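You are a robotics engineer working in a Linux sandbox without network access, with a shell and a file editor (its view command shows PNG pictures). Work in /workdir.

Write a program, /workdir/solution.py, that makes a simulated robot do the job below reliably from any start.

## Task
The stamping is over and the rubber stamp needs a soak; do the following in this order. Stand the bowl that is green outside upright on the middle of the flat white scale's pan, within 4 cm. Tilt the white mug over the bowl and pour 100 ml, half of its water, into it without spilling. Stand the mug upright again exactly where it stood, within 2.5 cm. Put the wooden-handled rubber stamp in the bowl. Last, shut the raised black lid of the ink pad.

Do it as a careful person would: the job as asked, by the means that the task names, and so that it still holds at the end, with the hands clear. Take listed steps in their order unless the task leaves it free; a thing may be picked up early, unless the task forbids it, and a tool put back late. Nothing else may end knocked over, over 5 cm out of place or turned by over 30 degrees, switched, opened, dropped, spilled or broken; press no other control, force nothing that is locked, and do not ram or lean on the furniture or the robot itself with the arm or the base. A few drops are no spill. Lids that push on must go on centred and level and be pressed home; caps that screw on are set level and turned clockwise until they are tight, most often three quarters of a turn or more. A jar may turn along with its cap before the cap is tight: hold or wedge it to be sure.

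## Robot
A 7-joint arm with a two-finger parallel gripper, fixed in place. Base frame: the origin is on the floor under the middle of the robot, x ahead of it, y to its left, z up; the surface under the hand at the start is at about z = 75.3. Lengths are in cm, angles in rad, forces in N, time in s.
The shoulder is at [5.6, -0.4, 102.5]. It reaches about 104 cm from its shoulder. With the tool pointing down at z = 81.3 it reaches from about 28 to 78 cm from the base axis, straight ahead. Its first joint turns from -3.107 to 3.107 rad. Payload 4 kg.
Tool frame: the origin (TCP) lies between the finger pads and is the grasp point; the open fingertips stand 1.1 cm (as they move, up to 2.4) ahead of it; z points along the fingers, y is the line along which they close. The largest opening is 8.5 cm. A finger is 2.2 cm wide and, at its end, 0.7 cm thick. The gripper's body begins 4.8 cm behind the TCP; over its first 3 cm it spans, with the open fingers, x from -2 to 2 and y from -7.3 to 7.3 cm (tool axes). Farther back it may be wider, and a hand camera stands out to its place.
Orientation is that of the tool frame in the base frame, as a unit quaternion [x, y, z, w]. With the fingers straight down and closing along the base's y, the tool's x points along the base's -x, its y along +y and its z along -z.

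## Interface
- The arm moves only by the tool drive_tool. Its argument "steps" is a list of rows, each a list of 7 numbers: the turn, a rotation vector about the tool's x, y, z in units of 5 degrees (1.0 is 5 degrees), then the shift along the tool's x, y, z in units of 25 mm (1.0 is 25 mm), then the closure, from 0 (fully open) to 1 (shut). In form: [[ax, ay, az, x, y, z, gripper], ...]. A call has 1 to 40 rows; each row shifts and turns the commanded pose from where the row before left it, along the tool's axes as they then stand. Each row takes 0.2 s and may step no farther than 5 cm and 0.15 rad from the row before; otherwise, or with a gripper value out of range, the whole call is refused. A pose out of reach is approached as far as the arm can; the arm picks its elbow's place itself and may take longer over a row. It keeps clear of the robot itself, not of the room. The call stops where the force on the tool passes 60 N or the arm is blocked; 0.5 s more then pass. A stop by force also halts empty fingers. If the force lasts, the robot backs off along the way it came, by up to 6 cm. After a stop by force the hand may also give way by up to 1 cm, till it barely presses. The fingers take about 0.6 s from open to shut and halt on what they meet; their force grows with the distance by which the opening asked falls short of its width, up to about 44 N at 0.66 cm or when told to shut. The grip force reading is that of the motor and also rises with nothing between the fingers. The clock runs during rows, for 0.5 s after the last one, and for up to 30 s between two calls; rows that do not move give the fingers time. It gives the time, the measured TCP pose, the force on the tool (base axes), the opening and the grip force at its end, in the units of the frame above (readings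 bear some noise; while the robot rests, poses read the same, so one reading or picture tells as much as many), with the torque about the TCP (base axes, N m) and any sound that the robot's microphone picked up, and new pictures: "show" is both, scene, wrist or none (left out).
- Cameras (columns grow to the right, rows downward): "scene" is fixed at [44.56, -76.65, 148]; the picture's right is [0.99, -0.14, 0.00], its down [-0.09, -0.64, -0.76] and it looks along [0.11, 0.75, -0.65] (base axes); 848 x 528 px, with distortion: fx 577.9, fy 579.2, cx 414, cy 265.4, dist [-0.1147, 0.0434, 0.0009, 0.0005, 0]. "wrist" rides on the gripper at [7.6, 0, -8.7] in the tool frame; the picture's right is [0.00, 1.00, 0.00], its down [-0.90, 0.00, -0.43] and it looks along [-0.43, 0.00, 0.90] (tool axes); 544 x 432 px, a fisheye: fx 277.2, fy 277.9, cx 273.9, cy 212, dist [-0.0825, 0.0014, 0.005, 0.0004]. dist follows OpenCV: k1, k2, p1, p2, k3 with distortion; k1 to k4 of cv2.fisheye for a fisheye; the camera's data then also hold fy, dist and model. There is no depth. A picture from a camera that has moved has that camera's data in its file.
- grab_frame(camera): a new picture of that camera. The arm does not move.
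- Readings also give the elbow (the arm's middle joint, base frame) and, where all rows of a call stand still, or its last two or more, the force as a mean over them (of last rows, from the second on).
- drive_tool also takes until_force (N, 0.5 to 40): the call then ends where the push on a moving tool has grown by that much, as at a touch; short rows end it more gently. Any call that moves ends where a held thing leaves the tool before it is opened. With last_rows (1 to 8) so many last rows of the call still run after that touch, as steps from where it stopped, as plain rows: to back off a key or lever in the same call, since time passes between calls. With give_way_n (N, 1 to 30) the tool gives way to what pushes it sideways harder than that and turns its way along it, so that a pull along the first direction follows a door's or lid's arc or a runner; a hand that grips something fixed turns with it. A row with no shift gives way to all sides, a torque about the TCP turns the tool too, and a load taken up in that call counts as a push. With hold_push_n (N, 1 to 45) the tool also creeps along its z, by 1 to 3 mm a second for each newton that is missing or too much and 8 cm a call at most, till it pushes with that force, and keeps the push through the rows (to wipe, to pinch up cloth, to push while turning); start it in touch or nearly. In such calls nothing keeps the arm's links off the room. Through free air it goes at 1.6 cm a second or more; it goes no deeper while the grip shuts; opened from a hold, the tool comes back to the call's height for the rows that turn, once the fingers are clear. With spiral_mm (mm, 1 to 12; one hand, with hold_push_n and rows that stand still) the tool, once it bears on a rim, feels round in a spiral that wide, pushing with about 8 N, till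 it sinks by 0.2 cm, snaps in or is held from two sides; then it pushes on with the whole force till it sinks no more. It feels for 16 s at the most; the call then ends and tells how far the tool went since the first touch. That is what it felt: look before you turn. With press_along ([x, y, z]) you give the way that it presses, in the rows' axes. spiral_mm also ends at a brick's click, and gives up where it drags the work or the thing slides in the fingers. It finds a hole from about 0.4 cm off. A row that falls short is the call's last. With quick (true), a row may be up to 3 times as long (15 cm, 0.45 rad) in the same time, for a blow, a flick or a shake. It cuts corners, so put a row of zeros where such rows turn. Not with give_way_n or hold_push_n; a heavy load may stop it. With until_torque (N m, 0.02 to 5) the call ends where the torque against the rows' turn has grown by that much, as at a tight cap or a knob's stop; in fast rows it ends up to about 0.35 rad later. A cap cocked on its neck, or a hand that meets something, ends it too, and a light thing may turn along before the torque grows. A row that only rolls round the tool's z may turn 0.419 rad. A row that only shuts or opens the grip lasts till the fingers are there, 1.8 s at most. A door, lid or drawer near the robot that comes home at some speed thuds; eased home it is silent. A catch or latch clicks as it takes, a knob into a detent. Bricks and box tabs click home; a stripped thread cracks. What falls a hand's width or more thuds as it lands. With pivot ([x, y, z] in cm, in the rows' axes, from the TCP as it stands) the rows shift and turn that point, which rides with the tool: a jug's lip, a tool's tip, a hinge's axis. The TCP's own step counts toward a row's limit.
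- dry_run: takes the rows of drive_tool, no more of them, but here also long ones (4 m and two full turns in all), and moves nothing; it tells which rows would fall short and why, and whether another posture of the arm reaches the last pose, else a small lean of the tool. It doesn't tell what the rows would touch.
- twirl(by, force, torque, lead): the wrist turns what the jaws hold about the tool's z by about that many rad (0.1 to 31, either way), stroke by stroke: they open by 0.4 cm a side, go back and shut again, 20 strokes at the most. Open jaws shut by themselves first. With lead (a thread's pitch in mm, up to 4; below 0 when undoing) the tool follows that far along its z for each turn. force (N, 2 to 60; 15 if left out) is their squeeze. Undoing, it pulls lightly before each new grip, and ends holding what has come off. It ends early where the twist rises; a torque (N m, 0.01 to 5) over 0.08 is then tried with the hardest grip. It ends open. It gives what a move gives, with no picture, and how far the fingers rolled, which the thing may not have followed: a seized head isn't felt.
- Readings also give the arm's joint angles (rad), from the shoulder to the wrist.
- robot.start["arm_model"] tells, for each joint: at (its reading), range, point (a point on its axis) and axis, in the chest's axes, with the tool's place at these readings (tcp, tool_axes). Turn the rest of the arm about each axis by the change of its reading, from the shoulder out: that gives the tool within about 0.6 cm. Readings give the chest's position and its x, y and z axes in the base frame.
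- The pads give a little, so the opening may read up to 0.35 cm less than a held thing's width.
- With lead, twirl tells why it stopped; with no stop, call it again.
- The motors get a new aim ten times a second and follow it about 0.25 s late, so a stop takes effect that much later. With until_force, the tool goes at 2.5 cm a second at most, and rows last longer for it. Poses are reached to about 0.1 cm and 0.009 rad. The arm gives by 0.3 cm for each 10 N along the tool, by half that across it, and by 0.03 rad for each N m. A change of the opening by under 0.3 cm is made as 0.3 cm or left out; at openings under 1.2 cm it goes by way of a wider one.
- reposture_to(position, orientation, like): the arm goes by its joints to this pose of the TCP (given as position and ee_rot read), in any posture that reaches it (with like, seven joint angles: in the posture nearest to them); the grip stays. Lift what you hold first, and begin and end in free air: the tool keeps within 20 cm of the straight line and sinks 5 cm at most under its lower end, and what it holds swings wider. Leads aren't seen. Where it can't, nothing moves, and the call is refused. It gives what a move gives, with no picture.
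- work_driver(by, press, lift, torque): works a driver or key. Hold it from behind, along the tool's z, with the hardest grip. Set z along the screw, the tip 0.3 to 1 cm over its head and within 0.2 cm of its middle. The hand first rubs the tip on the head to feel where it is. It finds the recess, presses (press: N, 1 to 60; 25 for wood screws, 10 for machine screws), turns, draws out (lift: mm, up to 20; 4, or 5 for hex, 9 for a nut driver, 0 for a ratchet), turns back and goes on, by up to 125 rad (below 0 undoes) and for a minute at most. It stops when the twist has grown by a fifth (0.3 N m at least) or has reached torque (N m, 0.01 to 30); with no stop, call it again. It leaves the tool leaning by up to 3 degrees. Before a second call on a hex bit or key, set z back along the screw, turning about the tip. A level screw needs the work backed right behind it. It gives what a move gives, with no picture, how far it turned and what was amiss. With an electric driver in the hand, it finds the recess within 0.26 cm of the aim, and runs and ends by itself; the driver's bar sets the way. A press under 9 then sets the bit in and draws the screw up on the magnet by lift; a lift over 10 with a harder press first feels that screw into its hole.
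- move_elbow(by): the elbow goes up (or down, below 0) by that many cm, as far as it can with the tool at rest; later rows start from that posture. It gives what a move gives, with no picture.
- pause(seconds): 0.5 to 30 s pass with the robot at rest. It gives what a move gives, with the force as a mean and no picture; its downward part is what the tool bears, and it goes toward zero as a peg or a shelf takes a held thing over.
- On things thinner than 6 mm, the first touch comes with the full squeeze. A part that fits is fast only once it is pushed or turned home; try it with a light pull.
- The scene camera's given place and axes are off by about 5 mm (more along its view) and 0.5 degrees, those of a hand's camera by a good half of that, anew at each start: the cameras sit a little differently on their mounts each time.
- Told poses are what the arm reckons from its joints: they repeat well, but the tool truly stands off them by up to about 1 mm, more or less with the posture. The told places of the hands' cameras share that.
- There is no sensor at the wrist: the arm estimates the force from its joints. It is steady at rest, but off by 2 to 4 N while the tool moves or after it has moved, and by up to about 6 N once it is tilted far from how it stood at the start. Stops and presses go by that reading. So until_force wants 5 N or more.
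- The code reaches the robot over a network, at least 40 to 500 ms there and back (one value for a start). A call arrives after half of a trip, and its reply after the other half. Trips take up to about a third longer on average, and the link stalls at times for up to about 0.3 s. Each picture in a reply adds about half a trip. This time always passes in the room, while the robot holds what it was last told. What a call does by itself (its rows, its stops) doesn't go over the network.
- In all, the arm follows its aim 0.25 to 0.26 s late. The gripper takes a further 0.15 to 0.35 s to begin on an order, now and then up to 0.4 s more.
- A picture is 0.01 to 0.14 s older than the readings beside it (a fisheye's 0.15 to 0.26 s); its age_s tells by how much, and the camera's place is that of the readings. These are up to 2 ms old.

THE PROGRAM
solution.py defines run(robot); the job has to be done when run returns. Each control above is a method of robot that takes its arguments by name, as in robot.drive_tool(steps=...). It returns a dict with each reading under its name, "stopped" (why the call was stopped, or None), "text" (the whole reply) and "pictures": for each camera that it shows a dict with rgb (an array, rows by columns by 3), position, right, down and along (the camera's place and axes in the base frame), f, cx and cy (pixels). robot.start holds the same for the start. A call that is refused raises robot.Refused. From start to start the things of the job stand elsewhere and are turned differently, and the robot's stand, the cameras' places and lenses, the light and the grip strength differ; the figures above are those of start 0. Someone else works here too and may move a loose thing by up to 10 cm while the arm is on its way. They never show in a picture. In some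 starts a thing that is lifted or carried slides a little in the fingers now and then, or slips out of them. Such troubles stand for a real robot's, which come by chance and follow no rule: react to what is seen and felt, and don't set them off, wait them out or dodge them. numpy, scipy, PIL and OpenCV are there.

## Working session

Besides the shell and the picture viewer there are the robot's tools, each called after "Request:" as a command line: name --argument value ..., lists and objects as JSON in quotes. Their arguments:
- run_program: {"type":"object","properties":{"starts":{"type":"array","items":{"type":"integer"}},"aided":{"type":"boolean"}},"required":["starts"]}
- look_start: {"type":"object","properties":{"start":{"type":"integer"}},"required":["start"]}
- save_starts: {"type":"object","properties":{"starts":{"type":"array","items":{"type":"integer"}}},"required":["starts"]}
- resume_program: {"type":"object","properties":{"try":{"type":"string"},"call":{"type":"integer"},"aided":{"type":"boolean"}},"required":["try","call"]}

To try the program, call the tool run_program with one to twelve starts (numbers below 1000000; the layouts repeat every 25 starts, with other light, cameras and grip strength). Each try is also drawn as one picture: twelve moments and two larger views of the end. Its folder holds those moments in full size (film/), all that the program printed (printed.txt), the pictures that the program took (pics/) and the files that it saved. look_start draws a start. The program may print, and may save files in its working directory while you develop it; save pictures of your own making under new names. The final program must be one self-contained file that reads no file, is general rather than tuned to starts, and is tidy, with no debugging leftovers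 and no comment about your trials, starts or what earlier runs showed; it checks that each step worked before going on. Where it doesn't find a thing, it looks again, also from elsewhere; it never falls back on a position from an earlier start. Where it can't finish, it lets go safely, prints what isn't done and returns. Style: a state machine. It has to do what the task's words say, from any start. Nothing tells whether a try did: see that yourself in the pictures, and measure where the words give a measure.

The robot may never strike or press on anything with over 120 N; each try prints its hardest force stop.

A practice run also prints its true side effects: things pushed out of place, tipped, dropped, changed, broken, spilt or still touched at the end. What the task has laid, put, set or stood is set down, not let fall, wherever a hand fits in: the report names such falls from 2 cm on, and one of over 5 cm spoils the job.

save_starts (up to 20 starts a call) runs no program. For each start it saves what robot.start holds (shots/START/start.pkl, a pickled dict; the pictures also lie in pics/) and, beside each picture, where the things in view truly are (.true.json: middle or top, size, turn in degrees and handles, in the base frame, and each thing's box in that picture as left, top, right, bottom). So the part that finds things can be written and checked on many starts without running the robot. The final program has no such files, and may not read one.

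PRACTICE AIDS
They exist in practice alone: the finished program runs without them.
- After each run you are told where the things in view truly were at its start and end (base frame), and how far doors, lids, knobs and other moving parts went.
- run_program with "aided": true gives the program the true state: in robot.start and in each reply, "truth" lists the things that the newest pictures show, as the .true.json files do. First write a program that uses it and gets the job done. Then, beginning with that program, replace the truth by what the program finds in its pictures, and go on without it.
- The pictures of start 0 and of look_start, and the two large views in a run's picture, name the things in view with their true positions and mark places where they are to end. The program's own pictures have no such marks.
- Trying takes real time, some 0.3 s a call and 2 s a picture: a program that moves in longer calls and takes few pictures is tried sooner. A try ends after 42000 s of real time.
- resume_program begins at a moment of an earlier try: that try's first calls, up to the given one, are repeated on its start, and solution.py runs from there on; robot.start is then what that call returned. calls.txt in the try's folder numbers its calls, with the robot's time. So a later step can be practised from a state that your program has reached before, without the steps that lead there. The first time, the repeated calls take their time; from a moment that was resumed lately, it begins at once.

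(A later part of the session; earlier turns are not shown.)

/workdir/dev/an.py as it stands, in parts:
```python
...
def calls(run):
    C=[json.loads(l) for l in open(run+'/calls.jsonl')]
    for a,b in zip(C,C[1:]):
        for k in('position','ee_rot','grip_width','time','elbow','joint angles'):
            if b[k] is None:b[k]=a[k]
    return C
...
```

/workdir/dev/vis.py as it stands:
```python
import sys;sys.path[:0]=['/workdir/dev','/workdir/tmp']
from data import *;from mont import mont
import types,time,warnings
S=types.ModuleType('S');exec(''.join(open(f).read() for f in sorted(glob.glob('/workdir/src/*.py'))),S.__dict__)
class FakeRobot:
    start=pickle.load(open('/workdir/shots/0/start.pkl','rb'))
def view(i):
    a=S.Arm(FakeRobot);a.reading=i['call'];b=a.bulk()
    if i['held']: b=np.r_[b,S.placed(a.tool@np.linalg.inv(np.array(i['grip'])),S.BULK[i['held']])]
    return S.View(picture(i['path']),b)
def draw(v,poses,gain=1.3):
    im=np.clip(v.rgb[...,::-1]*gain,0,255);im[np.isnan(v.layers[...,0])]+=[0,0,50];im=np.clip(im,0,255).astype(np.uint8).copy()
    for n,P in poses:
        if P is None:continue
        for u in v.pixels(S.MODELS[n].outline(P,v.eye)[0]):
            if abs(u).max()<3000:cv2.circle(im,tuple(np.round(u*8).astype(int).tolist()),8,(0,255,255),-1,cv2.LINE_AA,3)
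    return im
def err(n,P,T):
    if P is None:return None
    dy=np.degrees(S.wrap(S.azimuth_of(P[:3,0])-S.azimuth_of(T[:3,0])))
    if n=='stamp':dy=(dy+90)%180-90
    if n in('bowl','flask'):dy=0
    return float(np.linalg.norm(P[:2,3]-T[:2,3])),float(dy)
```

```bash
cd /workdir && cat src/2_vision.py
```

```text
# ---------------------------------------------------------------- seeing

# A view's layers: lightness and two hues against the cloth, then how well each colour fits.
LIGHT, RED, BLUE, WHITE, WOOD, INK, GREEN, DARK = range(8)
CLOTH = np.array([4.2, -0.2, 0.37], np.float32)


def ramp(values, none, full):
    return np.clip((values - none) / (full - none), 0, 1)


def plane_across(axis):
    first = unit(np.cross(axis, [1.0, 0, 0] if abs(axis[0]) < 0.8 else [0, 1.0, 0]))
    return np.array([first, np.cross(axis, first)])


class View:
    """A picture with its camera. What the blocking balls hide reads as NaN."""

    def __init__(self, picture, blockers, mount_error=0.0):
        self.eye = np.array(picture['position'], float) + mount_error
        self.axes = np.array([picture['right'], picture['down'], picture['along']], float)
        self.focal = np.array([picture['f'], picture['fy']])
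        self.centre = np.array([picture['cx'], picture['cy']])
        self.lens = np.array(picture['dist'], float)
        self.fisheye = picture['model'] == 'fisheye'
        self.rgb = np.asarray(picture['rgb'], np.float32)
        self.layers = self.colour_layers()
        self.layers[self.hidden(blockers)] = np.nan

    def colour_layers(self):
        r, g, b = np.moveaxis(np.log(cv2.GaussianBlur(self.rgb, (0, 0), 0.7) + 4), -1, 0)
        tone, cloth = np.dstack([g, r - g, b - g]), CLOTH
        some = tone[::4, ::4].reshape(-1, 3)
        for _ in range(2):
            alike = some[(abs(some - cloth) < [0.7, 0.12, 0.09]).all(1)]
            cloth = np.median(alike, 0) if len(alike) > 300 else cloth
        light, red, blue = np.moveaxis(tone - cloth, -1, 0)
        white = (ramp(blue, -0.02, -0.11) * ramp(blue, -0.56, -0.42) * ramp(abs(red + 0.05), 0.32, 0.18)
                 * ramp(light, -0.5, 0.0))
        white = np.maximum(white, ramp(np.min([r, g, b], 0), 5.15, 5.3))
        wood = ramp(red - blue, 0.36, 0.55) * ramp(abs(red - 0.2), 0.26, 0.14) * ramp(blue, -0.85, -0.68)
        green = ramp(red, -0.35, -0.6) * ramp(blue, -0.2, -0.45)
        return np.dstack([light, red, blue, white, wood, ramp(blue, 0.3, 0.47), green, ramp(light, 0.25, -0.35)])

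    def hidden(self, blockers):
        mask = np.zeros(self.rgb.shape[:2], np.uint8)
        if self.fisheye:
            mask[:] = 1
            cv2.circle(mask, tuple(self.centre.round().astype(int).tolist()), int(0.98 * self.focal[0]), 0, -1)
        for *middle, radius in blockers:
            ray = middle - self.eye
            if ray @ self.axes[2] > 1 and norm(ray) > radius + 1.5:
                rim = ring(radius / np.sqrt(ray @ ray - radius ** 2), 0, 16)[:, :2] @ plane_across(unit(ray))
                cv2.fillConvexPoly(mask, self.pixels(self.eye + unit(ray) + rim).round().astype(np.int32), 1)
        return mask > 0

    def pixels(self, points):
        local, k = (points - self.eye) @ self.axes.T, self.lens
        if self.fisheye:
            off_axis = norm(local[..., :2]) + 1e-9
            angle = np.minimum(np.arctan2(off_axis, local[..., 2]), 1.7)
            bent = angle * np.polyval([*k[3::-1], 1], angle ** 2)
            return local[..., :2] * (bent / off_axis)[..., None] * self.focal + self.centre
        flat = local[..., :2] / np.maximum(local[..., 2:], norm(local)[..., None] / 3)
        square = (flat ** 2).sum(-1)[..., None]
        bent = flat * (np.polyval([k[4], k[1], k[0], 1], square) + 2 * (flat @ k[[3, 2]])[..., None])
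        return (bent + square * k[[3, 2]]) * self.focal + self.centre

    def sample(self, pixels):
        """The layers at a table of pixels."""
        where = np.clip(pixels, -9, 9000).astype(np.float32)
        return cv2.remap(self.layers, where, None, cv2.INTER_LINEAR, borderValue=(np.nan,) * 4)

    def brightness(self, points):
        """The picture's own brightness at a table of points, hidden or not."""
        return cv2.remap(self.rgb[..., 1], self.pixels(points).astype(np.float32), None, cv2.INTER_CUBIC)


class Model:
    """A thing as convex parts, each with a colour and a number of probes on its outline.

    core: points well inside it; distance: from where to look at it; least: the lowest score that counts;
    turns and rests: the ways it may stand; panel: dark points and light points beside them.
    """

    def __init__(self, parts, core, distance, least, turns=(0,), rests=(np.eye(4),), green_rim=False, panel=None):
        self.parts, self.core = parts, np.array(core, float)
        self.colour, self.middle = parts[-1][0], self.core.mean(0)
        self.span = 2 + norm(parts[-1][1] - self.middle).max()
        self.distance, self.least, self.turns, self.rests = distance, least, rad(turns), rests
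        self.green_rim, self.panel = green_rim, panel

    def centre(self, place):
        return place[:3, :3] @ self.middle + place[:3, 3]

    def spun(self, place, turn):
        pivot = self.centre(place)
        return standing(pivot, turn) @ shifted(place, -pivot)

    def outline(self, place, eye):
        """Probes on the outline as seen from the eye: points, outward directions and colours."""
        centre = self.centre(place)
        plane, hulls = plane_across(unit(centre - eye)), []
        for _, points, _ in self.parts:
            rays = placed(place, points) - eye
            flat = rays @ plane.T * (norm(centre - eye) / (rays @ unit(centre - eye)))[:, None]
            corners = cv2.convexHull(flat.astype(np.float32))[:, 0].astype(float)
            sides = np.roll(corners, -1, 0) - corners + 1e-9
            hulls.append((corners, sides, unit(sides[:, ::-1] * [1, -1])))
        probes = []
        for index, (colour, _, count) in enumerate(self.parts):
            corners, sides, normals = hulls[index]
            ends = np.cumsum(norm(sides))
            run = (np.arange(count) + 0.5) / count * ends[-1]
            side = np.searchsorted(ends, run)
            points = corners[side] + sides[side] * (1 - (ends[side] - run) / norm(sides)[side])[:, None]
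            free = np.ones(count, bool)
            for other, (its_corners, _, its_normals) in enumerate(hulls):
                if other < index or other > index and self.parts[other][0] == colour:
                    beyond = (points + 0.3 * normals[side]) @ its_normals.T - (its_corners * its_normals).sum(1)
                    free &= beyond.max(1) > 0
            probes.append((centre + points[free] @ plane, normals[side][free] @ plane, np.full(free.sum(), colour)))
        return [np.concatenate(column) for column in zip(*probes)]

    def match(self, view, place, shifts, gap):
        """For each shift of the pose, how well the picture shows the thing, and how much of it."""
        points, outward, colours = self.outline(place, view.eye)
        centre, probes = self.centre(place), np.arange(len(points))
        on = view.pixels(points)
        across = view.pixels(points + outward * gap) - on
        across *= np.maximum(1.6 / (norm(across) + 1e-9), 1)[:, None]
        slides = (view.pixels(centre + shifts) - view.pixels(centre))[:, None]
        inner, outer = view.sample(on - across + slides), view.sample(on + across + slides)
        edge, rough = (norm((inner - other)[..., :3] * [1, 2, 2]) for other in (outer, np.roll(inner, 1, 1)))
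        edge = edge / (edge + 0.3) - 0.5 * np.nan_to_num(rough / (rough + 0.6))
        if self.green_rim:
            hues = (inner + outer) / 2 - view.sample(on + slides)
            green = np.maximum(np.tanh((hues[..., RED] + hues[..., BLUE]) / 0.12), 2 * outer[..., GREEN] - 1)
            edge = np.minimum(edge + green, 0.9)
        like = inner[:, probes, colours]
        marks = like * (0.75 * edge + 0.25 * (1 - outer[:, probes, colours]))
        seen = np.isfinite(marks).mean(1)
        core = view.sample(view.pixels(placed(place, self.core)) + slides)
        filled = np.nan_to_num(core[..., self.colour], nan=0.8).mean(1)
        scores = np.nan_to_num(marks).mean(1) / (0.85 * seen + 0.15) * (0.4 + 0.6 * filled)
        if self.panel is not None:
            dark, light = (view.sample(view.pixels(placed(place, points)) + slides)[..., LIGHT].mean(1)
                           for points in self.panel)
            scores *= 0.8 + 0.2 * np.nan_to_num(ramp(light - dark, 0.0, 0.3), nan=0.5)
        return scores, seen

    def slide(self, view, place, reach, step, gap):
        """The best score and pose among some shifts along the table."""
        steps = np.arange(-reach, reach + step / 2, step)
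        shifts = np.stack(np.meshgrid(steps, steps, [0.0]), -1).reshape(-1, 3)
        scores = self.match(view, place, shifts, gap)[0]
        return scores.max(), shifted(place, shifts[scores.argmax()])

    def score(self, view, place, gap=0.3):
        return [value[0] for value in self.match(view, place, np.zeros((1, 3)), gap)]

    def fit(self, view, place, reach):
        """Bring a pose that is nearly right onto the picture."""
        for reach, step, gap, turn in ((reach, 0.3, 0.45, 6), (0.6, 0.15, 0.3, 2), (0.2, 0.05, 0.18, 0.6)):
            place = self.slide(view, place, reach, step, gap)[1]
            if len(self.turns) > 1:
                tries = [self.spun(place, rad(turn * k)) for k in (0, -1, 1, -2, 2, -3, 3)]
                place = max(tries, key=lambda one: self.score(view, one, gap)[0])
        return place


def box(xs, ys, zs):
    return np.stack(np.meshgrid(xs, ys, zs), -1).reshape(-1, 3).astype(float)


def swept(points, shape):
    return (points[:, None] + shape).reshape(-1, 3)


LYING = pose(turned([np.pi / 2, 0, 0]), [0, 3.6, 1.6])
KNOB = np.concatenate([ring(0.7, 3.7, 10)] + [ring(KNOB_RADIUS * np.cos(a), KNOB_HEIGHT + KNOB_RADIUS * np.sin(a), 14)
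                                              for a in np.linspace(-1.3, 1.3, 7)])
MUG_BODY = (WHITE, swept(box([0], [0], [0.3, MUG_HEIGHT]), ring(MUG_RADIUS, 0, 36)), 44)
MUG_HANDLE = np.array([[3.9, 0, 8.2], [6.2, 0, 8.3], [7.4, 0, 7.2], [7.7, 0, 5.5], [7, 0, 3.6], [3.9, 0, 1.9]])
MODELS = {
    'scale': Model([(WHITE, swept(box([-6.5, 6.5], [-10.8, 7.2], [0]), ring(2.0, 0, 20)), 64)],
                   box([-6, 0, 6], [-8, -1.8, 4.4], [0]), 34, 0.42, range(0, 360, 12),
                   panel=(np.r_[DISPLAY + box([-1, 0, 1], [0], [0]), BUTTON + ring(0.5, 0, 3)],
                          DISPLAY + box([-6.3, -5.3, -4.3, 3.9], [0], [0]))),
    'bowl': Model([(WHITE, ring(BOWL_RADIUS - 0.05, BOWL_HEIGHT, 60), 60)],
                  ring(4.6, BOWL_HEIGHT, 8), 25, 0.42, green_rim=True),
    'mug': Model([(WHITE, swept(MUG_HANDLE, box([0], [-0.65, 0.65], [0])), 22), MUG_BODY],
                 np.r_[ring(2.2, 4, 4), ring(2.2, 8, 4)], 24, 0.42, range(0, 360, 20)),
    'stamp': Model([(WOOD, KNOB, 36), (WOOD, box([-3.1, 3.1], [-1.6, 1.6], [0.3, 1.8]), 28)],
                   [[0, 0, KNOB_HEIGHT], [0, 0, 3.6], [-1.2, 0, 1.7], [1.2, 0, 1.7]], 23, 0.3,
                   range(0, 360, 20), (np.eye(4), LYING)),
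    'pad': Model([(DARK, swept(np.array([[0, 3.7, 1.6], [0, 4.95, 8.3]]), box([-5.5, 5.5], [0, 0.9], [0])), 30),
                  (INK, box([-5, 5], [-3.1, 3.1], [1.6]), 44)],
                 box([-2, 2], [-1.5, 1.5], [1.6]), 26, 0.22, range(0, 360, 15)),
    'flask': Model([(GREEN, swept(box([0], [0], [1.5, 16]), ring(3.4, 0, 20)), 40)],
                   box([0], [0], [4, 7, 10, 13]), 30, 0.42),
}
CLOSE_UP, FARTHEST_MOVE, REACH = 45.0, 14.0, 110.0


def ground(name, points, places):
    """The height on which a thing would stand at these points."""
    height = np.full(len(points), PAN if name == 'scale' else TABLE)
    if name != 'scale' and 'scale' in places:
        local = placed(np.linalg.inv(places['scale']), points)
        height[(abs(local[:, 0]) < 8.5) & (abs(local[:, 1] + 1.8) < 11)] = PAN
    if name == 'stamp' and 'bowl' in places:
        height[norm(points[:, :2] - places['bowl'][:2, 3]) < 4.5] = places['bowl'][2, 3] + BOWL_FLOOR
    return height


def is_lying(place):
    return place[2, 2] < 0.7


def grounded(name, place, places):
    foot = LYING[2, 3] if is_lying(place) else 0.0
    return shifted(place, UP * (ground(name, MODELS[name].centre(place)[None], places)[0] + foot - place[2, 3]))


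def candidates(name, view, places, around, within):
    """The poses that fit one picture best, out of all within some way of a point."""
    model, steps = MODELS[name], np.arange(-within, within + 1, 1.5)
    spots = around * [1, 1, 0] + box(steps, steps, [0])
    spots = spots[(norm(spots - around * [1, 1, 0]) < within) & (norm(spots) > 15)]
    spots[:, 2] = ground(name, spots, places)
    tries = []
    for rest in model.rests:
        core = placed(rest, model.core)
        core[:, :2] -= core[:, :2].mean(0)
        filled, beside = (np.nan_to_num(view.sample(view.pixels(spots[:, None] + points))[..., model.colour]).mean(1)
                          for points in (core, ring(model.span, core[:, 2].mean(), 16)))
        rough, left = [], (filled > 0.45) & (beside < 0.8)
        while left.any() and len(rough) < 60:
            spot = spots[np.argmax(filled * (1.2 - beside) * left)]
            left &= abs(spots - spot)[:, :2].max(1) > 4
            start = shifted(rest, spot - model.centre(rest) * [1, 1, 0])
            rough.append(max((model.slide(view, model.spun(start, turn), 4, 1, 0.9)
                              for turn in model.turns[:max(1, len(model.turns) // 2):2]), key=lambda hit: hit[0]))
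        for _, start in sorted(rough, key=lambda hit: -hit[0])[:4]:
            start = grounded(name, start, places)
            tries += [model.slide(view, model.spun(start, turn), 2.4, 0.6, 0.6) for turn in model.turns]
    return [model.fit(view, place, 1.2) for _, place in sorted(tries, key=lambda hit: -hit[0])[:6]]


def weigh_up(model, views, place):
    """A pose's score over all views, each of which may shift it by its camera's error."""
    total = weight = 0.0
    for view in views:
        distance = norm(place[:3, 3] - view.eye)
        score, there = model.slide(view, place, 0.6 if distance < CLOSE_UP else 1.5, 0.3, 0.35)
        share = model.score(view, there)[1] ** 2 * view.focal[0] / distance
        total, weight = total + score * share, weight + share
    return total / (weight + 0.3)


def find(name, views, places, trust=0.0):
    """The thing's pose: near its known one, which gets a head start of trust, or else anywhere in reach."""
    model, known = MODELS[name], places.get(name)
    around, within = (np.zeros(3), REACH) if known is None else (known[:3, 3], FARTHEST_MOVE)
    found = [(weigh_up(model, views, place), place)
             for view in views for place in candidates(name, view, places, around, within)]
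    if known is not None:
        place = model.fit(views[0], known, 1.8)
        found.append((weigh_up(model, views, place) + trust, place))
    score, place = max(found, key=lambda hit: hit[0], default=(0.0, None))
    return place if score > model.least else None


def rim_shift(view, mug):
    """How far, to a fine measure, the rim of a mug that is close under the camera lies off this pose."""
    steps = np.arange(-1.4, 1.45, 0.1)
    shifts = box(steps, steps, np.arange(-2.4, 1.3, 0.12))
    inner, outer = (view.brightness(placed(mug, ring(MUG_RADIUS + gap, MUG_HEIGHT - 0.15, 40)) + shifts[:, None])
                    for gap in (0.0, 0.16))
    step = np.maximum(inner - outer, (outer - inner) / 5)
    scores = (step / (step + 0.15 * (inner + outer) + 3)).mean(1)
    return shifts[np.argsort(-scores)[:4]].mean(0)


def ink_in_view(view, pad):
    """The share of the pad's cushion that shows, or NaN where the pad is out of view."""
    cushion = placed(pad, box(np.linspace(-4.5, 4.5, 12), np.linspace(-3, 3, 20), [1.6]))
    ink = view.sample(view.pixels(cushion[None]))[0, :, INK]
    return np.nanmean(ink) if np.isfinite(ink).mean() > 0.6 else np.nan


DIGITS = """
..+####+.....+##+.....++###+....++###+.......++++..+######+....+###+...########+...+###+....+####+..
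.+######+...+###+....+######+..+######+.....+###+..+######+...+#####+..########+.+#######..+######+.
.+##..+##..+#+##+....###+.+##..##+..+##.....####+..+#+.......+##+.+##.......+##..+##+.+##+.##+..+##.
.##+..+##..+..##+....+++..+##+.++...+##....+####+..+#+.......+#+............##+..##+...##++##...+##.
.##+...##+....##+.........+##.......+##...+#++##+..###++++...##+.+.........+##...+##..+##++##....##+
+##+...##+....##+........+##+.....+###+...##+.##+..#######+.+#######+......##+....+##+##+..##+..+##+
+##....##+....##+.......+###.....+###+...+#+..##+..###++###++###++###.....+##.....+#####+..###++###+
+##+...##+....##+......+##+.......++###.+##...##+........##++##+..+##+....##+....+##+.+##+..#######+
.##+..+##+....##+.....+##+..........+##++###+####+.......##+.##+...##+...+##.....##+...##+....+..##+
.##+..+##.....##+....+##+.....+++....##++########+.++....##+.##+...##+...##+.....##+...###..+...+##.
.+##+.##+....+###+...###+++++.+##++.+##+.....+##+..###..+##+.+##+.+##+...##+.....###...##+.###..##+.
..######...########++########+.+######+.......##+..+######+...+#####+...+##+.....+#######+.+######..
...+##+....++++++++..+++++++++..++##++........++....++##++.....++#++.....++........+###+.....+##+...
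"""
DIGIT_PITCH, FIRST_DIGIT = 1.11, -1.97


def read_display(view, scale):
    """The three-digit number of grams on the display, or None where it is not plain."""
    glyphs = np.array([['.+#'.index(cell) for cell in row] for row in DIGITS.split()], np.float32)
    glyphs = cv2.GaussianBlur(cv2.resize(np.pad(glyphs, ((2, 2), (0, 0))), None, fx=2, fy=2), (0, 0), 1.0)
    cell = DIGIT_PITCH / 20
    across = FIRST_DIGIT + DIGIT_PITCH + (np.arange(96) - 47.5) * cell
    down = 0.05 - (np.arange(70) - 34.5) * cell
    ink = -view.brightness(placed(scale, DISPLAY + box(across, down, [0])).reshape(70, 96, 3))
    fits = np.array([cv2.matchTemplate(ink, glyph, cv2.TM_CCOEFF_NORMED) for glyph in np.hsplit(glyphs, 10)])
    fits = np.array([cv2.dilate(fit, np.ones((3, 3), np.uint8)) for fit in fits])
    slots = np.array([fits[..., 20 * slot:20 * slot + 37] for slot in range(3)]).reshape(3, 10, -1)
    slots = slots[..., slots.max(1).sum(0).argmax()]
    second, best = np.sort(slots, 1)[:, -2:].T
    if best.min() < 0.78 or (best - second).min() < 0.03:
        return None
    return int(slots.argmax(1) @ [100, 10, 1])
```

```bash
cd /workdir && ls runs/021_start368 runs/021_start368/film; tail -60 runs/021_start368/log.txt | cut -c1-200; tail -30 runs/021_start368/printed.txt | cut -c1-250; cat dev/shim.py; cat tmp/show.py; cat build.sh
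```

```text
runs/021_start368:
calls.jsonl
calls.txt
film
film.png
log.txt
pics
printed.txt
solution.py

runs/021_start368/film:
00_0s.png
01_37s.png
02_48s.png
03_70s.png
04_95s.png
05_110s.png
06_140s.png
07_181s.png
08_209s.png
09_250s.png
10_284s.png
11_312s.png
STATE pick_stamp call 114 t 208.7 q [-0.75, 0.37, -0.29, 2.02, 0.28, 0.41, -0.26]
    find@118 stamp 1 best 0.76 old 0.75 d 0.1 [48.5, -24.0, 75.0, -12.8, 0.0]
    vision err stamp in tool axes [-0.01  0.1 ] mount [-0.22  0.33]
    find@122 stamp 1 best 0.76 old 0.75 d 0.1 [48.55, -23.9, 75.0, -10.0, 0.0]
    find@122 flask 2 best 0.01 old 0.01 d -1.0 None
  cpu 1.2 {'stamp': [48.5, -24.0, 75.0, -13.4, 0.0]} poured  tilt 
STATE place_stamp call 123 t 220.9 q [0.11, 0.7, 0.47, 1.97, 0.52, 0.38, -1.69]
  EXC Trouble('the stamp has slipped out of the fingers')
  cpu 0.1 {'stamp': [48.67, -23.96, 75.0, -13.11, 0.0]} poured  tilt 
STATE recover call 125 t 223.0 q [0.09, 0.48, 0.42, 1.88, 0.47, 0.65, -1.53]
  cpu 0.0 {} poured  tilt 
STATE check_stamp call 127 t 225.5 q [0.08, 0.46, 0.42, 1.86, 0.46, 0.7, -1.51]
    find@131 stamp 1 best 0.55 old 0.10 d 6.5 [52.62, -18.76, 75.0, -113.4, 0.0]
    find@131 flask 2 best 0.41 old 0.41 d 0.4 [32.95, -57.3, 75.0, 0.0, 0.0]
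    find@135 stamp 1 best 0.71 old 0.41 d 4.6 [49.6, -22.27, 76.6, 145.4, 90.0]
    find@135 flask 2 best 0.14 old 0.14 d -1.0 None
  cpu 1.3 {'stamp': [49.6, -22.27, 76.6, 145.4, 90.0]} poured  tilt 
STATE pick_stamp call 135 t 231.2 q [-1.01, 0.39, -0.58, 2.19, 0.19, 0.12, 0.2]
    find@139 stamp 1 best 0.66 old 0.66 d 0.8 [49.2, -22.92, 76.6, 145.4, 90.0]
    vision err stamp in tool axes [-1.15 -0.52] mount [-0.22  0.33]
  EXC Trouble('the fingers met something on their way to the stamp')
  cpu 0.5 {'stamp': [49.2, -22.92, 76.6, 145.4, 90.0]} poured  tilt 
STATE recover call 143 t 243.8 q [0.4, 0.77, 0.8, 1.86, -0.25, 0.52, -0.99]
  cpu 0.0 {} poured  tilt 
STATE check_stamp call 145 t 247.0 q [0.49, 0.61, 0.93, 1.76, -0.14, 0.78, -1.01]
    find@149 stamp 1 best 0.65 old 0.64 d 2.8 [47.23, -24.92, 76.6, 143.4, 90.0]
    find@149 flask 2 best 0.17 old 0.17 d -1.0 None
  cpu 0.6 {'stamp': [47.23, -24.92, 76.6, 143.4, 90.0]} poured  tilt 
STATE pick_stamp call 149 t 250.2 q [-0.28, 0.39, 0.19, 2.05, -0.22, 0.36, 0.21]
    find@153 stamp 1 best 0.70 old 0.70 d 0.0 [47.23, -24.92, 76.6, 143.4, 90.0]
    vision err stamp in tool axes [-3.47 -1.98] mount [-0.22  0.33]
    find@157 stamp 1 best 0.68 old 0.68 d 0.1 [47.37, -24.9, 76.6, 144.2, 90.0]
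    find@157 flask 2 best 0.00 old 0.00 d -1.0 None
  cpu 1.1 {'stamp': [47.23, -24.92, 76.6, 143.4, 90.0]} poured  tilt 
STATE place_stamp call 158 t 262.8 q [0.39, 0.96, 0.88, 1.8, -0.43, 0.6, -1.13]
    find@162 bowl 1 best 0.30 old 0.21 d -1.0 None
  cpu 0.5 {'stamp': [85.05, -28.32, 81.0, -150.0, 90.0]} poured  tilt 
STATE check_stamp call 167 t 279.7 q [-0.12, 1.03, 0.42, 0.75, -0.3, 0.98, -0.15]
    find@171 stamp 1 best 0.40 old 0.33 d 9.6 [79.75, -20.27, 76.8, 111.8, 0.0]
    find@171 bowl 2 best 0.27 old 0.20 d -1.0 None
    find@171 flask 2 best 0.00 old 0.00 d -1.0 None
    find@175 stamp 1 best 0.58 old 0.30 d 5.0 [82.62, -24.34, 78.4, -150.6, 90.0]
    find@175 bowl 2 best 0.27 old 0.26 d -1.0 None
    find@175 flask 2 best 0.00 old 0.00 d -1.0 None
  cpu 1.7 {'stamp': [82.62, -24.34, 78.4, -150.6, 90.0]} poured  tilt 
STATE check_lid call 175 t 284.1 q [-0.14, 0.76, 0.25, 1.31, -0.31, 0.58, 0.22]
    find@179 pad 1 best 0.59 old 0.59 d 0.5 [50.8, -32.9, 75.0, 4.0, 0.0]
    find@179 bowl 2 best 0.27 old 0.18 d -1.0 None
  cpu 1.0 {} poured  tilt 
STATE shut_lid call 179 t 289.2 q [-1.44, 0.52, -0.77, 2.23, -0.28, -0.13, 0.79]
    find@183 pad 1 best 0.62 old 0.59 d 0.4 [50.9, -33.25, 75.0, 4.0, 0.0]
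  cpu 0.8 {} poured  tilt 
STATE check_lid call 186 t 306.5 q [-0.41, 0.63, 0.39, 1.52, -0.28, 0.87, 0.09]
    find@189 pad 1 best 0.02 old 0.02 d -1.0 None
  cpu 0.1 {} poured  tilt 
STATE review call 189 t 308.0 q [-0.45, 0.44, 0.25, 1.96, -0.34, 0.33, 0.32]
    find@193 bowl 2 best 0.26 old 0.22 d -1.0 None
    find@193 pad 2 best 0.02 old 0.02 d -1.0 None
    find@193 flask 2 best 0.11 old 0.11 d -1.0 None
  cpu 0.5 {} poured  tilt 
place_stamp: the stamp has slipped out of the fingers
pick_stamp: the fingers met something on their way to the stamp
Done; the scale showed 97 ml.


# ---- DEV: logging wrapper
import json, time, traceback
DEV = {'truth': {}, 'n': 0}
def log(*a):
    with open('log.txt', 'a') as f: print(*a, file=f)
def brief(T): return None if T is None else [round(float(x), 2) for x in (*T[:3, 3], np.degrees(azimuth_of(T[:3, 0])), np.degrees(np.arccos(np.clip(T[2, 2], -1, 1))))]
class Spy:
    def __init__(s, robot):
        s.robot = robot; s.Refused = robot.Refused; s.start = robot.start; s.note('start', {}, robot.start)
    def note(s, name, kw, r):
        T = {t['name']: t for t in r.get('truth', [])}
        pics = list(r.get('pictures') or {})
        if pics: DEV['truth'].update(T)
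        job = DEV.get('job')
        rec = dict(n=DEV['n'], call=name, state=DEV.get('state'), pics=pics, truth=T if pics else None, held=job and job.held,
                   grip=job.grip.tolist() if job and job.held else None, opt={k: v for k, v in kw.items() if k != 'steps'}, rows=len(kw.get('steps', [])),
                   places={k: v.tolist() for k, v in job.places.items()} if job and pics else None,
                   **{k: r.get(k) for k in ('time', 'position', 'ee_rot', 'grip_width', 'ft_force', 'stopped', 'joint angles', 'elbow', 'would fall short')})
        rec['text'] = r.get('text') if r.get('stopped') or 'sound' in str(r.get('text')) or name == 'dry_run' else None
        with open('calls.jsonl', 'a') as f: f.write(json.dumps(rec, default=lambda x: np.asarray(x).tolist()) + '\n')
    def __getattr__(s, name):
        def call(**kw):
            r = getattr(s.robot, name)(**kw); DEV['n'] += 1; s.note(name, kw, r); return r
        return call
def spy_on(name):
    f = getattr(Job, name)
    def g(self):
        DEV['job'] = self; DEV['state'] = name; t = time.process_time()
        log('STATE', name, 'call', DEV['n'], 't', self.arm.reading['time'], 'q', np.round(self.arm.reading['joint angles'], 2).tolist())
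        try: return f(self)
        except Exception as e:
            log('  EXC', repr(e)); raise
        finally: log('  cpu %.1f' % (time.process_time() - t), {k: brief(v) for k, v in self.places.items() if k in name}, 'poured', self.poured if name == 'weigh' else '', 'tilt', np.degrees(self.tilt or 0) if name == 'weigh' else '')
    g.__name__ = name; setattr(Job, name, g)
for _n in [n for n in vars(Job) if n.split('_')[0] in ('survey', 'check', 'pick', 'place', 'weigh', 'pour', 'return', 'shut', 'review', 'recover', 'read', 'stand') and n not in ('check_load', 'pick', 'read_scale')]: spy_on(_n)
_find, _weigh_up, _read_display = find, weigh_up, read_display
def weigh_up(*a):
    x = _weigh_up(*a); DEV.setdefault('sc', []).append(x); return x
def find(name, views, places, trust=0.0):
    DEV['sc'] = []; r = _find(name, views, places, trust); k = places.get(name)
    log('    find@%d' % DEV['n'], name, len(views), 'best %.2f' % max(DEV['sc'], default=0), 'old %.2f d %.1f' % (DEV['sc'][-1], apart(r, k) if r is not None else -1) if k is not None else 'global', brief(r)); return r
def read_display(view, scale):
    g = _read_display(view, scale); log('    display@%d' % DEV['n'], g); return g
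_close_on = Job.close_on
def close_on(self, name, over, tool):
    t = DEV['truth'].get({'bowl': 'weighing bowl', 'mug': 'mug', 'stamp': 'rubber stamp'}[name])
    if t:
        q = np.r_[t['centre'][:2], self.places[name][2, 3]] - (name == 'mug') * 1.9 * heading(rad(t['yaw']))
        ax = aim(azimuth_of(np.cross(tool[:3, 1], UP)), np.array(0.0))
        log('    vision err', name, 'in tool axes', (ax.T @ (self.places[name][:3, 3] - q))[[2, 1]].round(2), 'mount', (CAMERA_PLANE @ self.mount_error).round(2))
    return _close_on(self, name, over, tool)
Job.close_on = close_on
_rim_shift = rim_shift
def rim_shift(view, mug):
    d = _rim_shift(view, mug); log('    rim@%d' % DEV['n'], d.round(2), 'grip', DEV['job'].grip[:3, 3].round(2) if DEV['job'].held else ''); return d
real_run = run
def run(robot):
    real_run(Spy(robot))
import sys;sys.path.insert(0,'dev')
from vis import *
I=items();ims=[];L=[]
for a in sys.argv[3:]:
    r,n=a.split('.');cam='scene' if n.endswith('s') else 'wrist';n=int(n.rstrip('s'))
    i=[i for i in I if i['run'].endswith('start'+r) and i['n']==n and i['cam']==cam][-1];v=view(i)
    P={k:np.array(p) for k,p in (i['call'].get('places') or {}).items()} if os.environ.get('OWN') else i['poses']
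    ims.append(draw(v,P.items()));L.append(a+' '+str(i['state']))
mont(ims,'tmp/a.png',int(sys.argv[1]),float(sys.argv[2]),L)
#!/bin/bash
# build.sh [fake] [log] [nopour]
V=src/2_vision.py; X=""
for a in "$@"; do case $a in fake) V=dev/fake_vision.py;; log) X="$X dev/shim.py";; *) X="$X dev/$a.py";; esac; done
cat src/1_geometry.py $V src/3_arm.py src/4_job.py $X > solution.py
python3 -c "import solution" && wc -l solution.py
```

```bash
cd /workdir && head -75 runs/021_start368/log.txt | cut -c1-190; ls runs/021_start368/pics | tail -60 | tr '\n' ' '
```

```text
STATE survey call 0 t 0.0 q [-0.49, 0.45, -1.17, 1.55, 0.42, 1.42, 2.43]
    find@0 scale 2 best 0.67 global [84.42, -24.2, 76.8, -0.6, 0.0]
    find@0 bowl 2 best 0.72 global [76.85, 5.3, 75.0, 0.0, 0.0]
    find@0 mug 2 best 0.71 global [62.75, 2.15, 75.0, 180.0, 0.0]
    find@0 stamp 2 best 0.45 global [48.0, -23.9, 75.0, 162.0, 0.0]
    find@0 pad 2 best 0.42 global [51.9, -32.85, 75.0, 4.0, 0.0]
    find@0 flask 2 best 0.15 global None
    find@4 scale 2 best 0.77 global [83.25, -25.0, 76.8, 0.0, 0.0]
    find@4 bowl 2 best 0.74 global [77.3, 4.9, 75.0, 0.0, 0.0]
    find@4 mug 2 best 0.73 global [63.5, 2.0, 75.0, -174.6, 0.0]
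    find@4 stamp 2 best 0.34 global [48.7, -24.45, 75.0, 169.2, 0.0]
    find@4 pad 2 best 0.54 global [52.1, -32.7, 75.0, 5.2, 0.0]
    find@4 flask 2 best 0.49 global [33.05, -57.65, 75.0, 0.0, 0.0]
  cpu 27.9 {} poured  tilt 
STATE check_camera call 4 t 24.7 q [-0.26, 0.08, -0.01, 1.66, -0.0, 0.81, 0.01]
    find@8 pad 1 best 0.62 old 0.61 d 1.6 [50.6, -33.35, 75.0, 3.2, 0.0]
    find@8 mug 2 best 0.47 old 0.03 d 2.0 [64.7, 3.65, 75.0, -80.8, 0.0]
    find@8 flask 2 best 0.13 old 0.13 d -1.0 None
    find@12 pad 1 best 0.61 old 0.61 d 0.4 [51.0, -33.5, 75.0, 3.8, 0.0]
    find@16 pad 1 best 0.63 old 0.63 d 0.5 [51.3, -33.05, 75.0, 3.8, 0.0]
    find@16 flask 2 best 0.00 old 0.00 d -1.0 None
  cpu 2.7 {} poured  tilt 
STATE check_bowl call 16 t 52.8 q [-1.43, 0.93, -1.01, 1.37, 0.35, 1.08, 1.22]
    find@20 scale 1 best 0.80 old 0.80 d 0.4 [82.95, -24.7, 76.8, 0.0, 0.0]
    find@20 stamp 2 best 0.29 old 0.03 d -1.0 None
    find@20 flask 2 best 0.00 old 0.00 d -1.0 None
    find@24 bowl 1 best 0.79 old 0.79 d 0.3 [77.05, 5.05, 75.0, 0.0, 0.0]
    find@24 stamp 2 best 0.28 old 0.03 d -1.0 None
    find@24 flask 2 best 0.00 old 0.00 d -1.0 None
  cpu 2.3 {'bowl': [77.05, 5.05, 75.0, 0.0, 0.0]} poured  tilt 
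STATE pick_bowl call 24 t 62.5 q [-0.09, 0.65, -0.26, 1.48, 0.33, 0.51, -0.26]
    find@28 bowl 1 best 0.66 old 0.66 d 0.3 [77.25, 4.9, 75.0, 0.0, 0.0]
    vision err bowl in tool axes [-0.26 -0.06] mount [-0.22  0.33]
    find@32 bowl 1 best 0.72 old 0.69 d 0.1 [77.15, 4.9, 75.0, 0.0, 0.0]
    find@32 stamp 2 best 0.28 old 0.08 d -1.0 None
    find@32 flask 2 best 0.00 old 0.00 d -1.0 None
  cpu 1.0 {'bowl': [77.25, 4.9, 75.0, 0.0, 0.0]} poured  tilt 
STATE place_bowl call 33 t 73.3 q [0.43, 1.05, 0.17, 1.13, 0.56, 0.72, -0.83]
    find@37 scale 1 best 0.42 old 0.42 d 0.3 [83.15, -24.55, 76.8, 0.0, 0.0]
  cpu 0.9 {'bowl': [82.95, -24.7, 76.8, 0.0, 0.0]} poured  tilt 
STATE check_bowl call 41 t 92.5 q [-0.09, 1.01, -0.0, 0.94, 0.48, 0.73, -0.28]
    find@45 scale 1 best 0.76 old 0.76 d 0.1 [82.95, -24.65, 76.8, 0.0, 0.0]
    find@45 stamp 2 best 0.29 old 0.03 d -1.0 None
    find@45 flask 2 best 0.00 old 0.00 d -1.0 None
    find@49 bowl 1 best 0.63 old 0.63 d 0.6 [83.25, -25.2, 76.8, 0.0, 0.0]
    find@49 stamp 2 best 0.28 old 0.03 d -1.0 None
    find@49 flask 2 best 0.00 old 0.00 d -1.0 None
  cpu 2.2 {'bowl': [83.25, -25.2, 76.8, 0.0, 0.0]} poured  tilt 
STATE check_mug call 49 t 97.2 q [-0.41, 0.72, -0.16, 1.41, 0.32, 0.33, -0.26]
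    find@53 mug 1 best 0.65 old 0.65 d 0.5 [63.05, 1.8, 75.0, 180.0, 0.0]
    find@53 stamp 2 best 0.25 old 0.02 d -1.0 None
    find@53 flask 2 best 0.00 old 0.00 d -1.0 None
  cpu 1.1 {'mug': [63.05, 1.8, 75.0, 180.0, 0.0]} poured  tilt 
STATE pick_mug call 53 t 101.2 q [-0.15, 0.37, -0.23, 1.98, 0.32, 0.28, -0.29]
    find@57 mug 1 best 0.66 old 0.61 d 0.0 [63.0, 1.8, 75.0, -178.6, 0.0]
    rim@57 [-0.07  0.2   0.36] grip 
    vision err mug in tool axes [ 0.17 -0.03] mount [-0.22  0.33]
    find@61 mug 1 best 0.50 old 0.50 d 0.2 [63.12, 1.9, 75.0, 170.2, 0.0]
    find@61 stamp 2 best 0.27 old 0.03 d -1.0 None
    find@61 flask 2 best 0.00 old 0.00 d -1.0 None
    rim@63 [ 0.13 -0.17  0.18] grip [ 0.3  -0.05  7.2 ]
  cpu 3.3 {'mug': [62.93, 2.0, 75.0, 180.0, 0.0]} poured  tilt 
STATE weigh call 63 t 113.9 q [0.57, 0.76, 0.58, 2.17, 0.2, -0.44, -0.66]
    display@69 223
    display@71 223
    rim@71 [0.13 0.   0.24] grip [ 0.3  -0.05  7.2 ]
    find@71 bowl 1 best 0.65 old 0.65 d 0.1 [83.25, -25.25, 76.8, 0.0, 0.0]
  cpu 1.5 {} poured 0 tilt 0.0
STATE pour call 71 t 126.5 q [-0.7, 0.76, -0.06, 1.45, 2.17, -0.76, -1.4]
  cpu 1.2 {} poured  tilt 
STATE weigh call 76 t 147.4 q [-0.48, 1.09, 0.26, 0.81, 2.09, -1.02, -1.71]
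    display@83 281
    display@85 281
    rim@85 [ 0.13 -0.2   0.12] grip [0.39 0.1  7.14]
    find@85 bowl 1 best 0.65 old 0.65 d 0.0 [83.3, -25.2, 76.8, 0.0, 0.0]
115_wrist.json 115_wrist.png 117_wrist.json 117_wrist.png 129_wrist.json 129_wrist.png 130_scene.json 130_scene.png 133_wrist.json 133_wrist.png 134_scene.json 134_scene.png 138_wrist.json 138_wrist.png 141_wrist.json 141_wrist.png 142_scene.json 142_scene.png 150_wrist.json 150_wrist.png 151_scene.json 151_scene.png 154_wrist.json 154_wrist.png 155_scene.json 155_scene.png 159_wrist.json 159_wrist.png 169_wrist.json 169_wrist.png 170_scene.json 170_scene.png 174_wrist.json 174_wrist.png 177_wrist.json 177_wrist.png 178_scene.json 178_scene.png 183_wrist.json 183_wrist.png 192_wrist.json 192_wrist.png 193_scene.json 193_scene.png 196_wrist.json 196_wrist.png 197_scene.json 197_scene.png 200_wrist.json 200_wrist.png 201_scene.json 201_scene.png 205_wrist.json 205_wrist.png 212_wrist.json 212_wrist.png 215_wrist.json 215_wrist.png 216_scene.json 216_scene.png 
```

View /workdir/runs/021_start368/film.png

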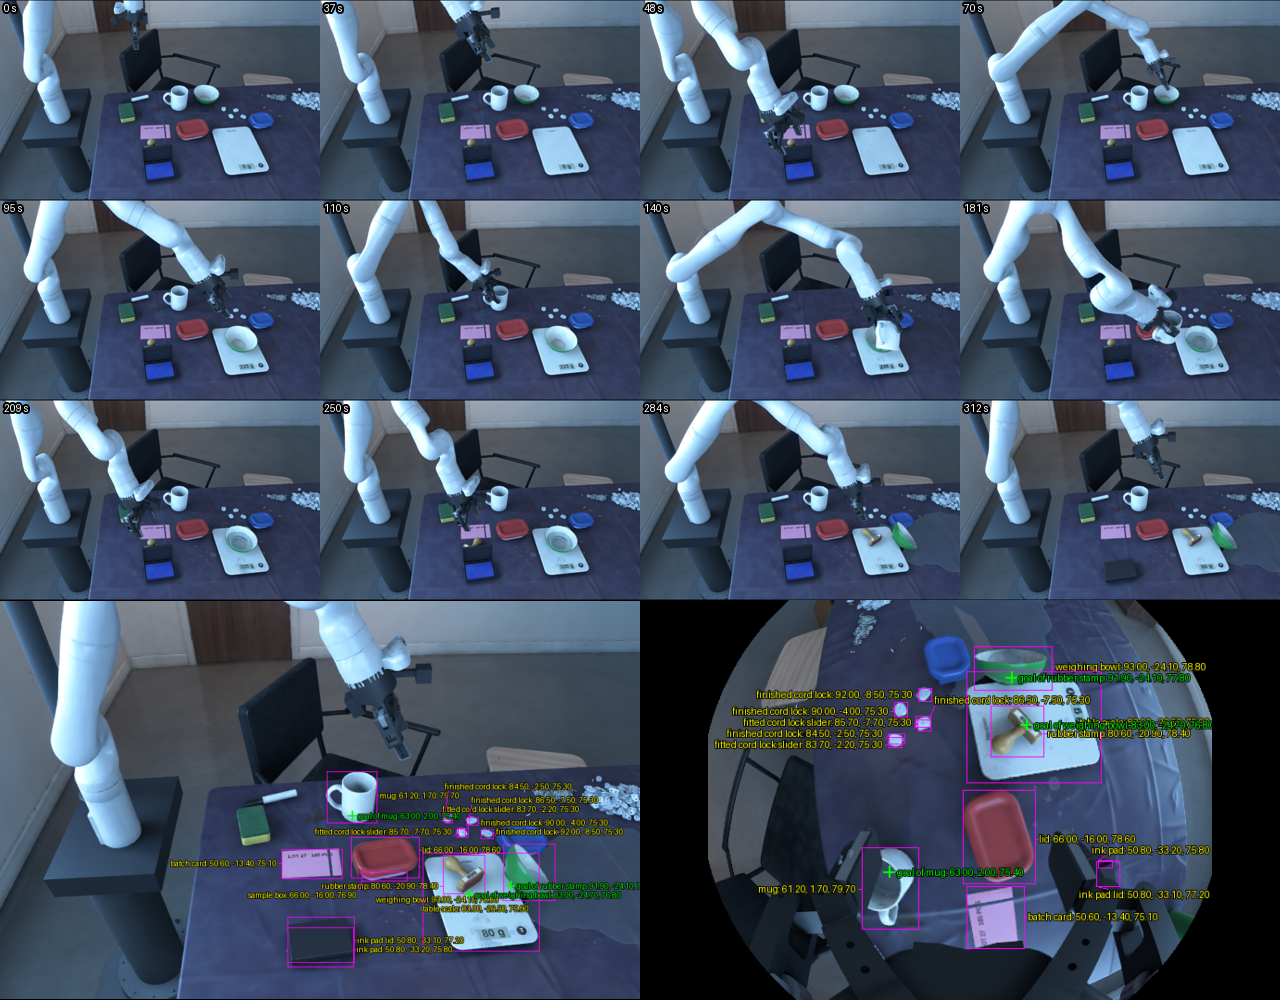

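```bash
cd /workdir && python3 - <<'E'
import json
for l in open('runs/021_start368/calls.jsonl'):
    c=json.loads(l)
    if 121<=c['n']<=172:
        t=c.get('truth') or {}
        s={k:(t[k].get('centre'),t[k].get('yaw')) for k in ('rubber stamp','weighing bowl') if k in t}
        print(c['n'],c['state'],c['call'],c['rows'],c['time'],c['position'],c['grip_width'],c['ft_force'],c['stopped'],s, (c['text'] or '')[-120:].replace('\n',' ') if c['call']!='dry_run' else '')
E
cat tmp/mont.py; python3 tmp/mont.py tmp/a.png 3 0.85 runs/021_start368/pics/{150_wrist,154_wrist,159_wrist,169_wrist,174_wrist,177_wrist}.png
```

```text
121 pick_stamp grab_frame 0 None None None None None {'rubber stamp': ([48.4, -24.0, 78.9], -13.0), 'weighing bowl': ([83.0, -25.3, 79.3], -175.0)} 
122 pick_stamp grab_frame 0 None None None None None {'rubber stamp': ([48.4, -24.0, 78.9], -13.0), 'weighing bowl': ([83.0, -25.3, 79.3], -175.0)} 
123 pick_stamp drive_tool 6 220.9 [48.56, -24.06, 81.33] 3.08 [-0.2, -0.1, 1.3] None {} 
124 place_stamp dry_run 4 None None None None None {} 
125 place_stamp drive_tool 8 223.0 [48.64, -24.01, 91.32] 0.0 [1.0, -1.4, -2.4] stopped in row 8: the held thing left the tool; the commanded pose is now the measured one {} , 1.0, 0.0], [0.0, 0.0, 1.0]] stopped in row 8: the held thing left the tool; the commanded pose is now the measured one
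126 recover pause 0 224.6 [48.64, -24.01, 91.31] 0.0 [1.1, -1.4, -2.5] None {} 
127 recover drive_tool 2 225.5 [48.7, -24.01, 93.04] 0.0 [-0.1, 0.6, -2.9] None {} 
128 check_stamp dry_run 2 None None None None None {} 
129 check_stamp drive_tool 12 228.5 [46.87, -22.9, 90.35] 8.52 [1.9, -1.8, -0.9] None {} 
130 check_stamp grab_frame 0 None None None None None {'rubber stamp': ([51.9, -18.9, 76.6], -34.0), 'weighing bowl': ([83.0, -25.3, 79.3], -175.0)} 
131 check_stamp grab_frame 0 None None None None None {'rubber stamp': ([51.9, -18.9, 76.6], -34.0), 'weighing bowl': ([83.0, -25.3, 79.3], -175.0)} 
132 check_stamp dry_run 1 None None None None None {} 
133 check_stamp drive_tool 6 231.2 [48.47, -18.3, 89.85] 8.52 [-0.6, -1.3, -0.9] None {} 
134 check_stamp grab_frame 0 None None None None None {'rubber stamp': ([51.9, -18.9, 76.6], -34.0), 'weighing bowl': ([83.0, -25.3, 79.3], -175.0)} 
135 check_stamp grab_frame 0 None None None None None {'rubber stamp': ([51.9, -18.9, 76.6], -34.0), 'weighing bowl': ([83.0, -25.3, 79.3], -175.0)} 
136 pick_stamp dry_run 7 None None None None None {} 
137 pick_stamp drive_tool 17 236.0 [53.12, -17.13, 84.68] 6.24 [0.7, -1.2, 1.3] None {} 
138 pick_stamp drive_tool 2 236.9 [53.18, -17.2, 82.7] 6.24 [0.7, -1.8, 0.9] None {} 
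139 pick_stamp grab_frame 0 None None None None None {'rubber stamp': ([49.5, -21.7, 76.6], -36.0), 'weighing bowl': ([83.0, -25.3, 79.3], -175.0)} 
140 pick_stamp drive_tool 2 238.3 [52.72, -17.8, 82.76] 6.24 [0.6, -0.9, 0.1] None {} 
141 pick_stamp drive_tool 11 241.1 [52.69, -17.84, 78.73] 6.24 [1.6, -0.2, -1.2] stopped in row 11: the force on the tool changed by as much as was asked; the commanded pose now lies on the row's line, as far along as the tool got {} on the tool changed by as much as was asked; the commanded pose now lies on the row's line, as far along as the tool got
142 pick_stamp drive_tool 6 242.9 [52.69, -17.84, 78.74] 6.24 [1.7, -0.3, -1.5] None {} 
143 pick_stamp drive_tool 2 243.8 [52.67, -17.82, 82.7] 6.24 [1.3, -1.9, -1.0] None {} 
144 recover pause 0 245.4 [52.68, -17.85, 82.71] 6.24 [0.4, -1.9, -1.4] None {} 
145 recover drive_tool 5 247.0 [52.72, -17.88, 93.02] 6.24 [0.1, 0.3, -3.0] None {} 
146 check_stamp dry_run 2 None None None None None {} 
147 check_stamp drive_tool 13 250.2 [49.21, -19.37, 88.65] 8.52 [0.8, -1.1, -0.6] None {} 
148 check_stamp grab_frame 0 None None None None None {'rubber stamp': ([49.6, -21.7, 76.6], -37.0), 'weighing bowl': ([83.0, -25.3, 79.3], -175.0)} 
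149 check_stamp grab_frame 0 None None None None None {'rubber stamp': ([49.6, -21.7, 76.6], -37.0), 'weighing bowl': ([83.0, -25.3, 79.3], -175.0)} 
150 pick_stamp dry_run 8 None None None None None {} 
151 pick_stamp drive_tool 16 254.8 [50.95, -19.9, 84.69] 6.24 [1.3, -0.4, -0.3] None {} 
152 pick_stamp drive_tool 2 255.7 [50.82, -19.95, 82.68] 6.24 [0.4, -1.3, -0.2] None {} 
153 pick_stamp grab_frame 0 None None None None None {'rubber stamp': ([49.6, -21.7, 76.6], -37.0), 'weighing bowl': ([83.0, -25.3, 79.3], -175.0)} 
154 pick_stamp drive_tool 2 257.2 [50.99, -19.93, 82.72] 6.24 [1.4, -1.9, -0.2] None {} 
155 pick_stamp drive_tool 11 259.9 [50.89, -19.94, 77.82] 6.24 [1.0, -0.9, -0.5] None {} 
156 pick_stamp grab_frame 0 None None None None None {'rubber stamp': ([49.6, -21.7, 76.6], -37.0), 'weighing bowl': ([83.0, -25.3, 79.3], -175.0)} 
157 pick_stamp grab_frame 0 None None None None None {'rubber stamp': ([49.6, -21.7, 76.6], -37.0), 'weighing bowl': ([83.0, -25.3, 79.3], -175.0)} 
158 pick_stamp drive_tool 6 262.8 [51.0, -19.95, 77.92] 3.04 [2.0, -1.5, 1.3] None {} 
159 place_stamp dry_run 4 None None None None None {} 
160 place_stamp drive_tool 8 265.1 [50.9, -19.99, 87.81] 3.08 [0.8, -1.8, -0.6] None {} 
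161 place_stamp drive_tool 24 270.4 [81.93, -23.05, 87.98] 3.04 [1.6, -0.7, -1.7] None {} 
162 place_stamp grab_frame 0 None None None None None {'rubber stamp': ([82.2, -24.0, 84.0], 30.0), 'weighing bowl': ([93.1, -24.1, 78.8], -172.0)} 
163 place_stamp drive_tool 2 271.6 [81.91, -22.86, 85.57] 3.04 [0.2, -2.6, -0.7] None {} 
164 place_stamp drive_tool 25 273.9 [81.98, -22.93, 84.79] 3.04 [0.4, 0.3, 0.2] stopped in row 8: the force on the tool changed by as much as was asked; the commanded pose now lies on the row's line, as far along as the tool got {} on the tool changed by as much as was asked; the commanded pose now lies on the row's line, as far along as the tool got
165 place_stamp drive_tool 21 275.4 [82.11, -22.91, 84.75] 3.04 [1.3, -1.4, 0.9] stopped in row 5: the force on the tool changed by as much as was asked; the commanded pose now lies on the row's line, as far along as the tool got {} on the tool changed by as much as was asked; the commanded pose now lies on the row's line, as far along as the tool got
166 place_stamp drive_tool 6 277.5 [81.98, -22.91, 84.75] 4.49 [0.5, -1.4, -0.5] None {} 
167 place_stamp drive_tool 8 279.7 [82.0, -22.86, 90.8] 4.52 [1.0, -0.9, -0.8] None {} 
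168 check_stamp dry_run 1 None None None None None {} 
169 check_stamp drive_tool 4 281.9 [79.45, -24.2, 92.38] 8.48 [0.3, 0.3, -0.3] None {} 
170 check_stamp grab_frame 0 None None None None None {'rubber stamp': ([80.6, -20.9, 78.4], 30.0), 'weighing bowl': ([93.0, -24.1, 78.8], -172.0)} 
171 check_stamp grab_frame 0 None None None None None {'rubber stamp': ([80.6, -20.9, 78.4], 30.0), 'weighing bowl': ([93.0, -24.1, 78.8], -172.0)} 
172 check_stamp dry_run 1 None None None None None {} 
import sys,cv2,numpy as np
def mont(files,out,cols=2,scale=1.0,labels=None):
    ims=[]
    for i,f in enumerate(files):
        im=cv2.imread(f) if isinstance(f,str) else f
        im=cv2.resize(im,None,fx=scale,fy=scale,interpolation=cv2.INTER_AREA if scale<1 else cv2.INTER_CUBIC)
        lab=labels[i] if labels else (f if isinstance(f,str) else str(i))
        cv2.putText(im,str(lab),(4,14),0,0.5,(0,255,255),1)
        ims.append(im)
    H=max(i.shape[0] for i in ims);W=max(i.shape[1] for i in ims)
    rows=(len(ims)+cols-1)//cols
    o=np.zeros((rows*H,cols*W,3),np.uint8)
    for k,i in enumerate(ims):
        o[k//cols*H:k//cols*H+i.shape[0],k%cols*W:k%cols*W+i.shape[1]]=i
    cv2.imwrite(out,o)
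if __name__=='__main__':
    mont(sys.argv[4:],sys.argv[1],int(sys.argv[2]),float(sys.argv[3]))
```

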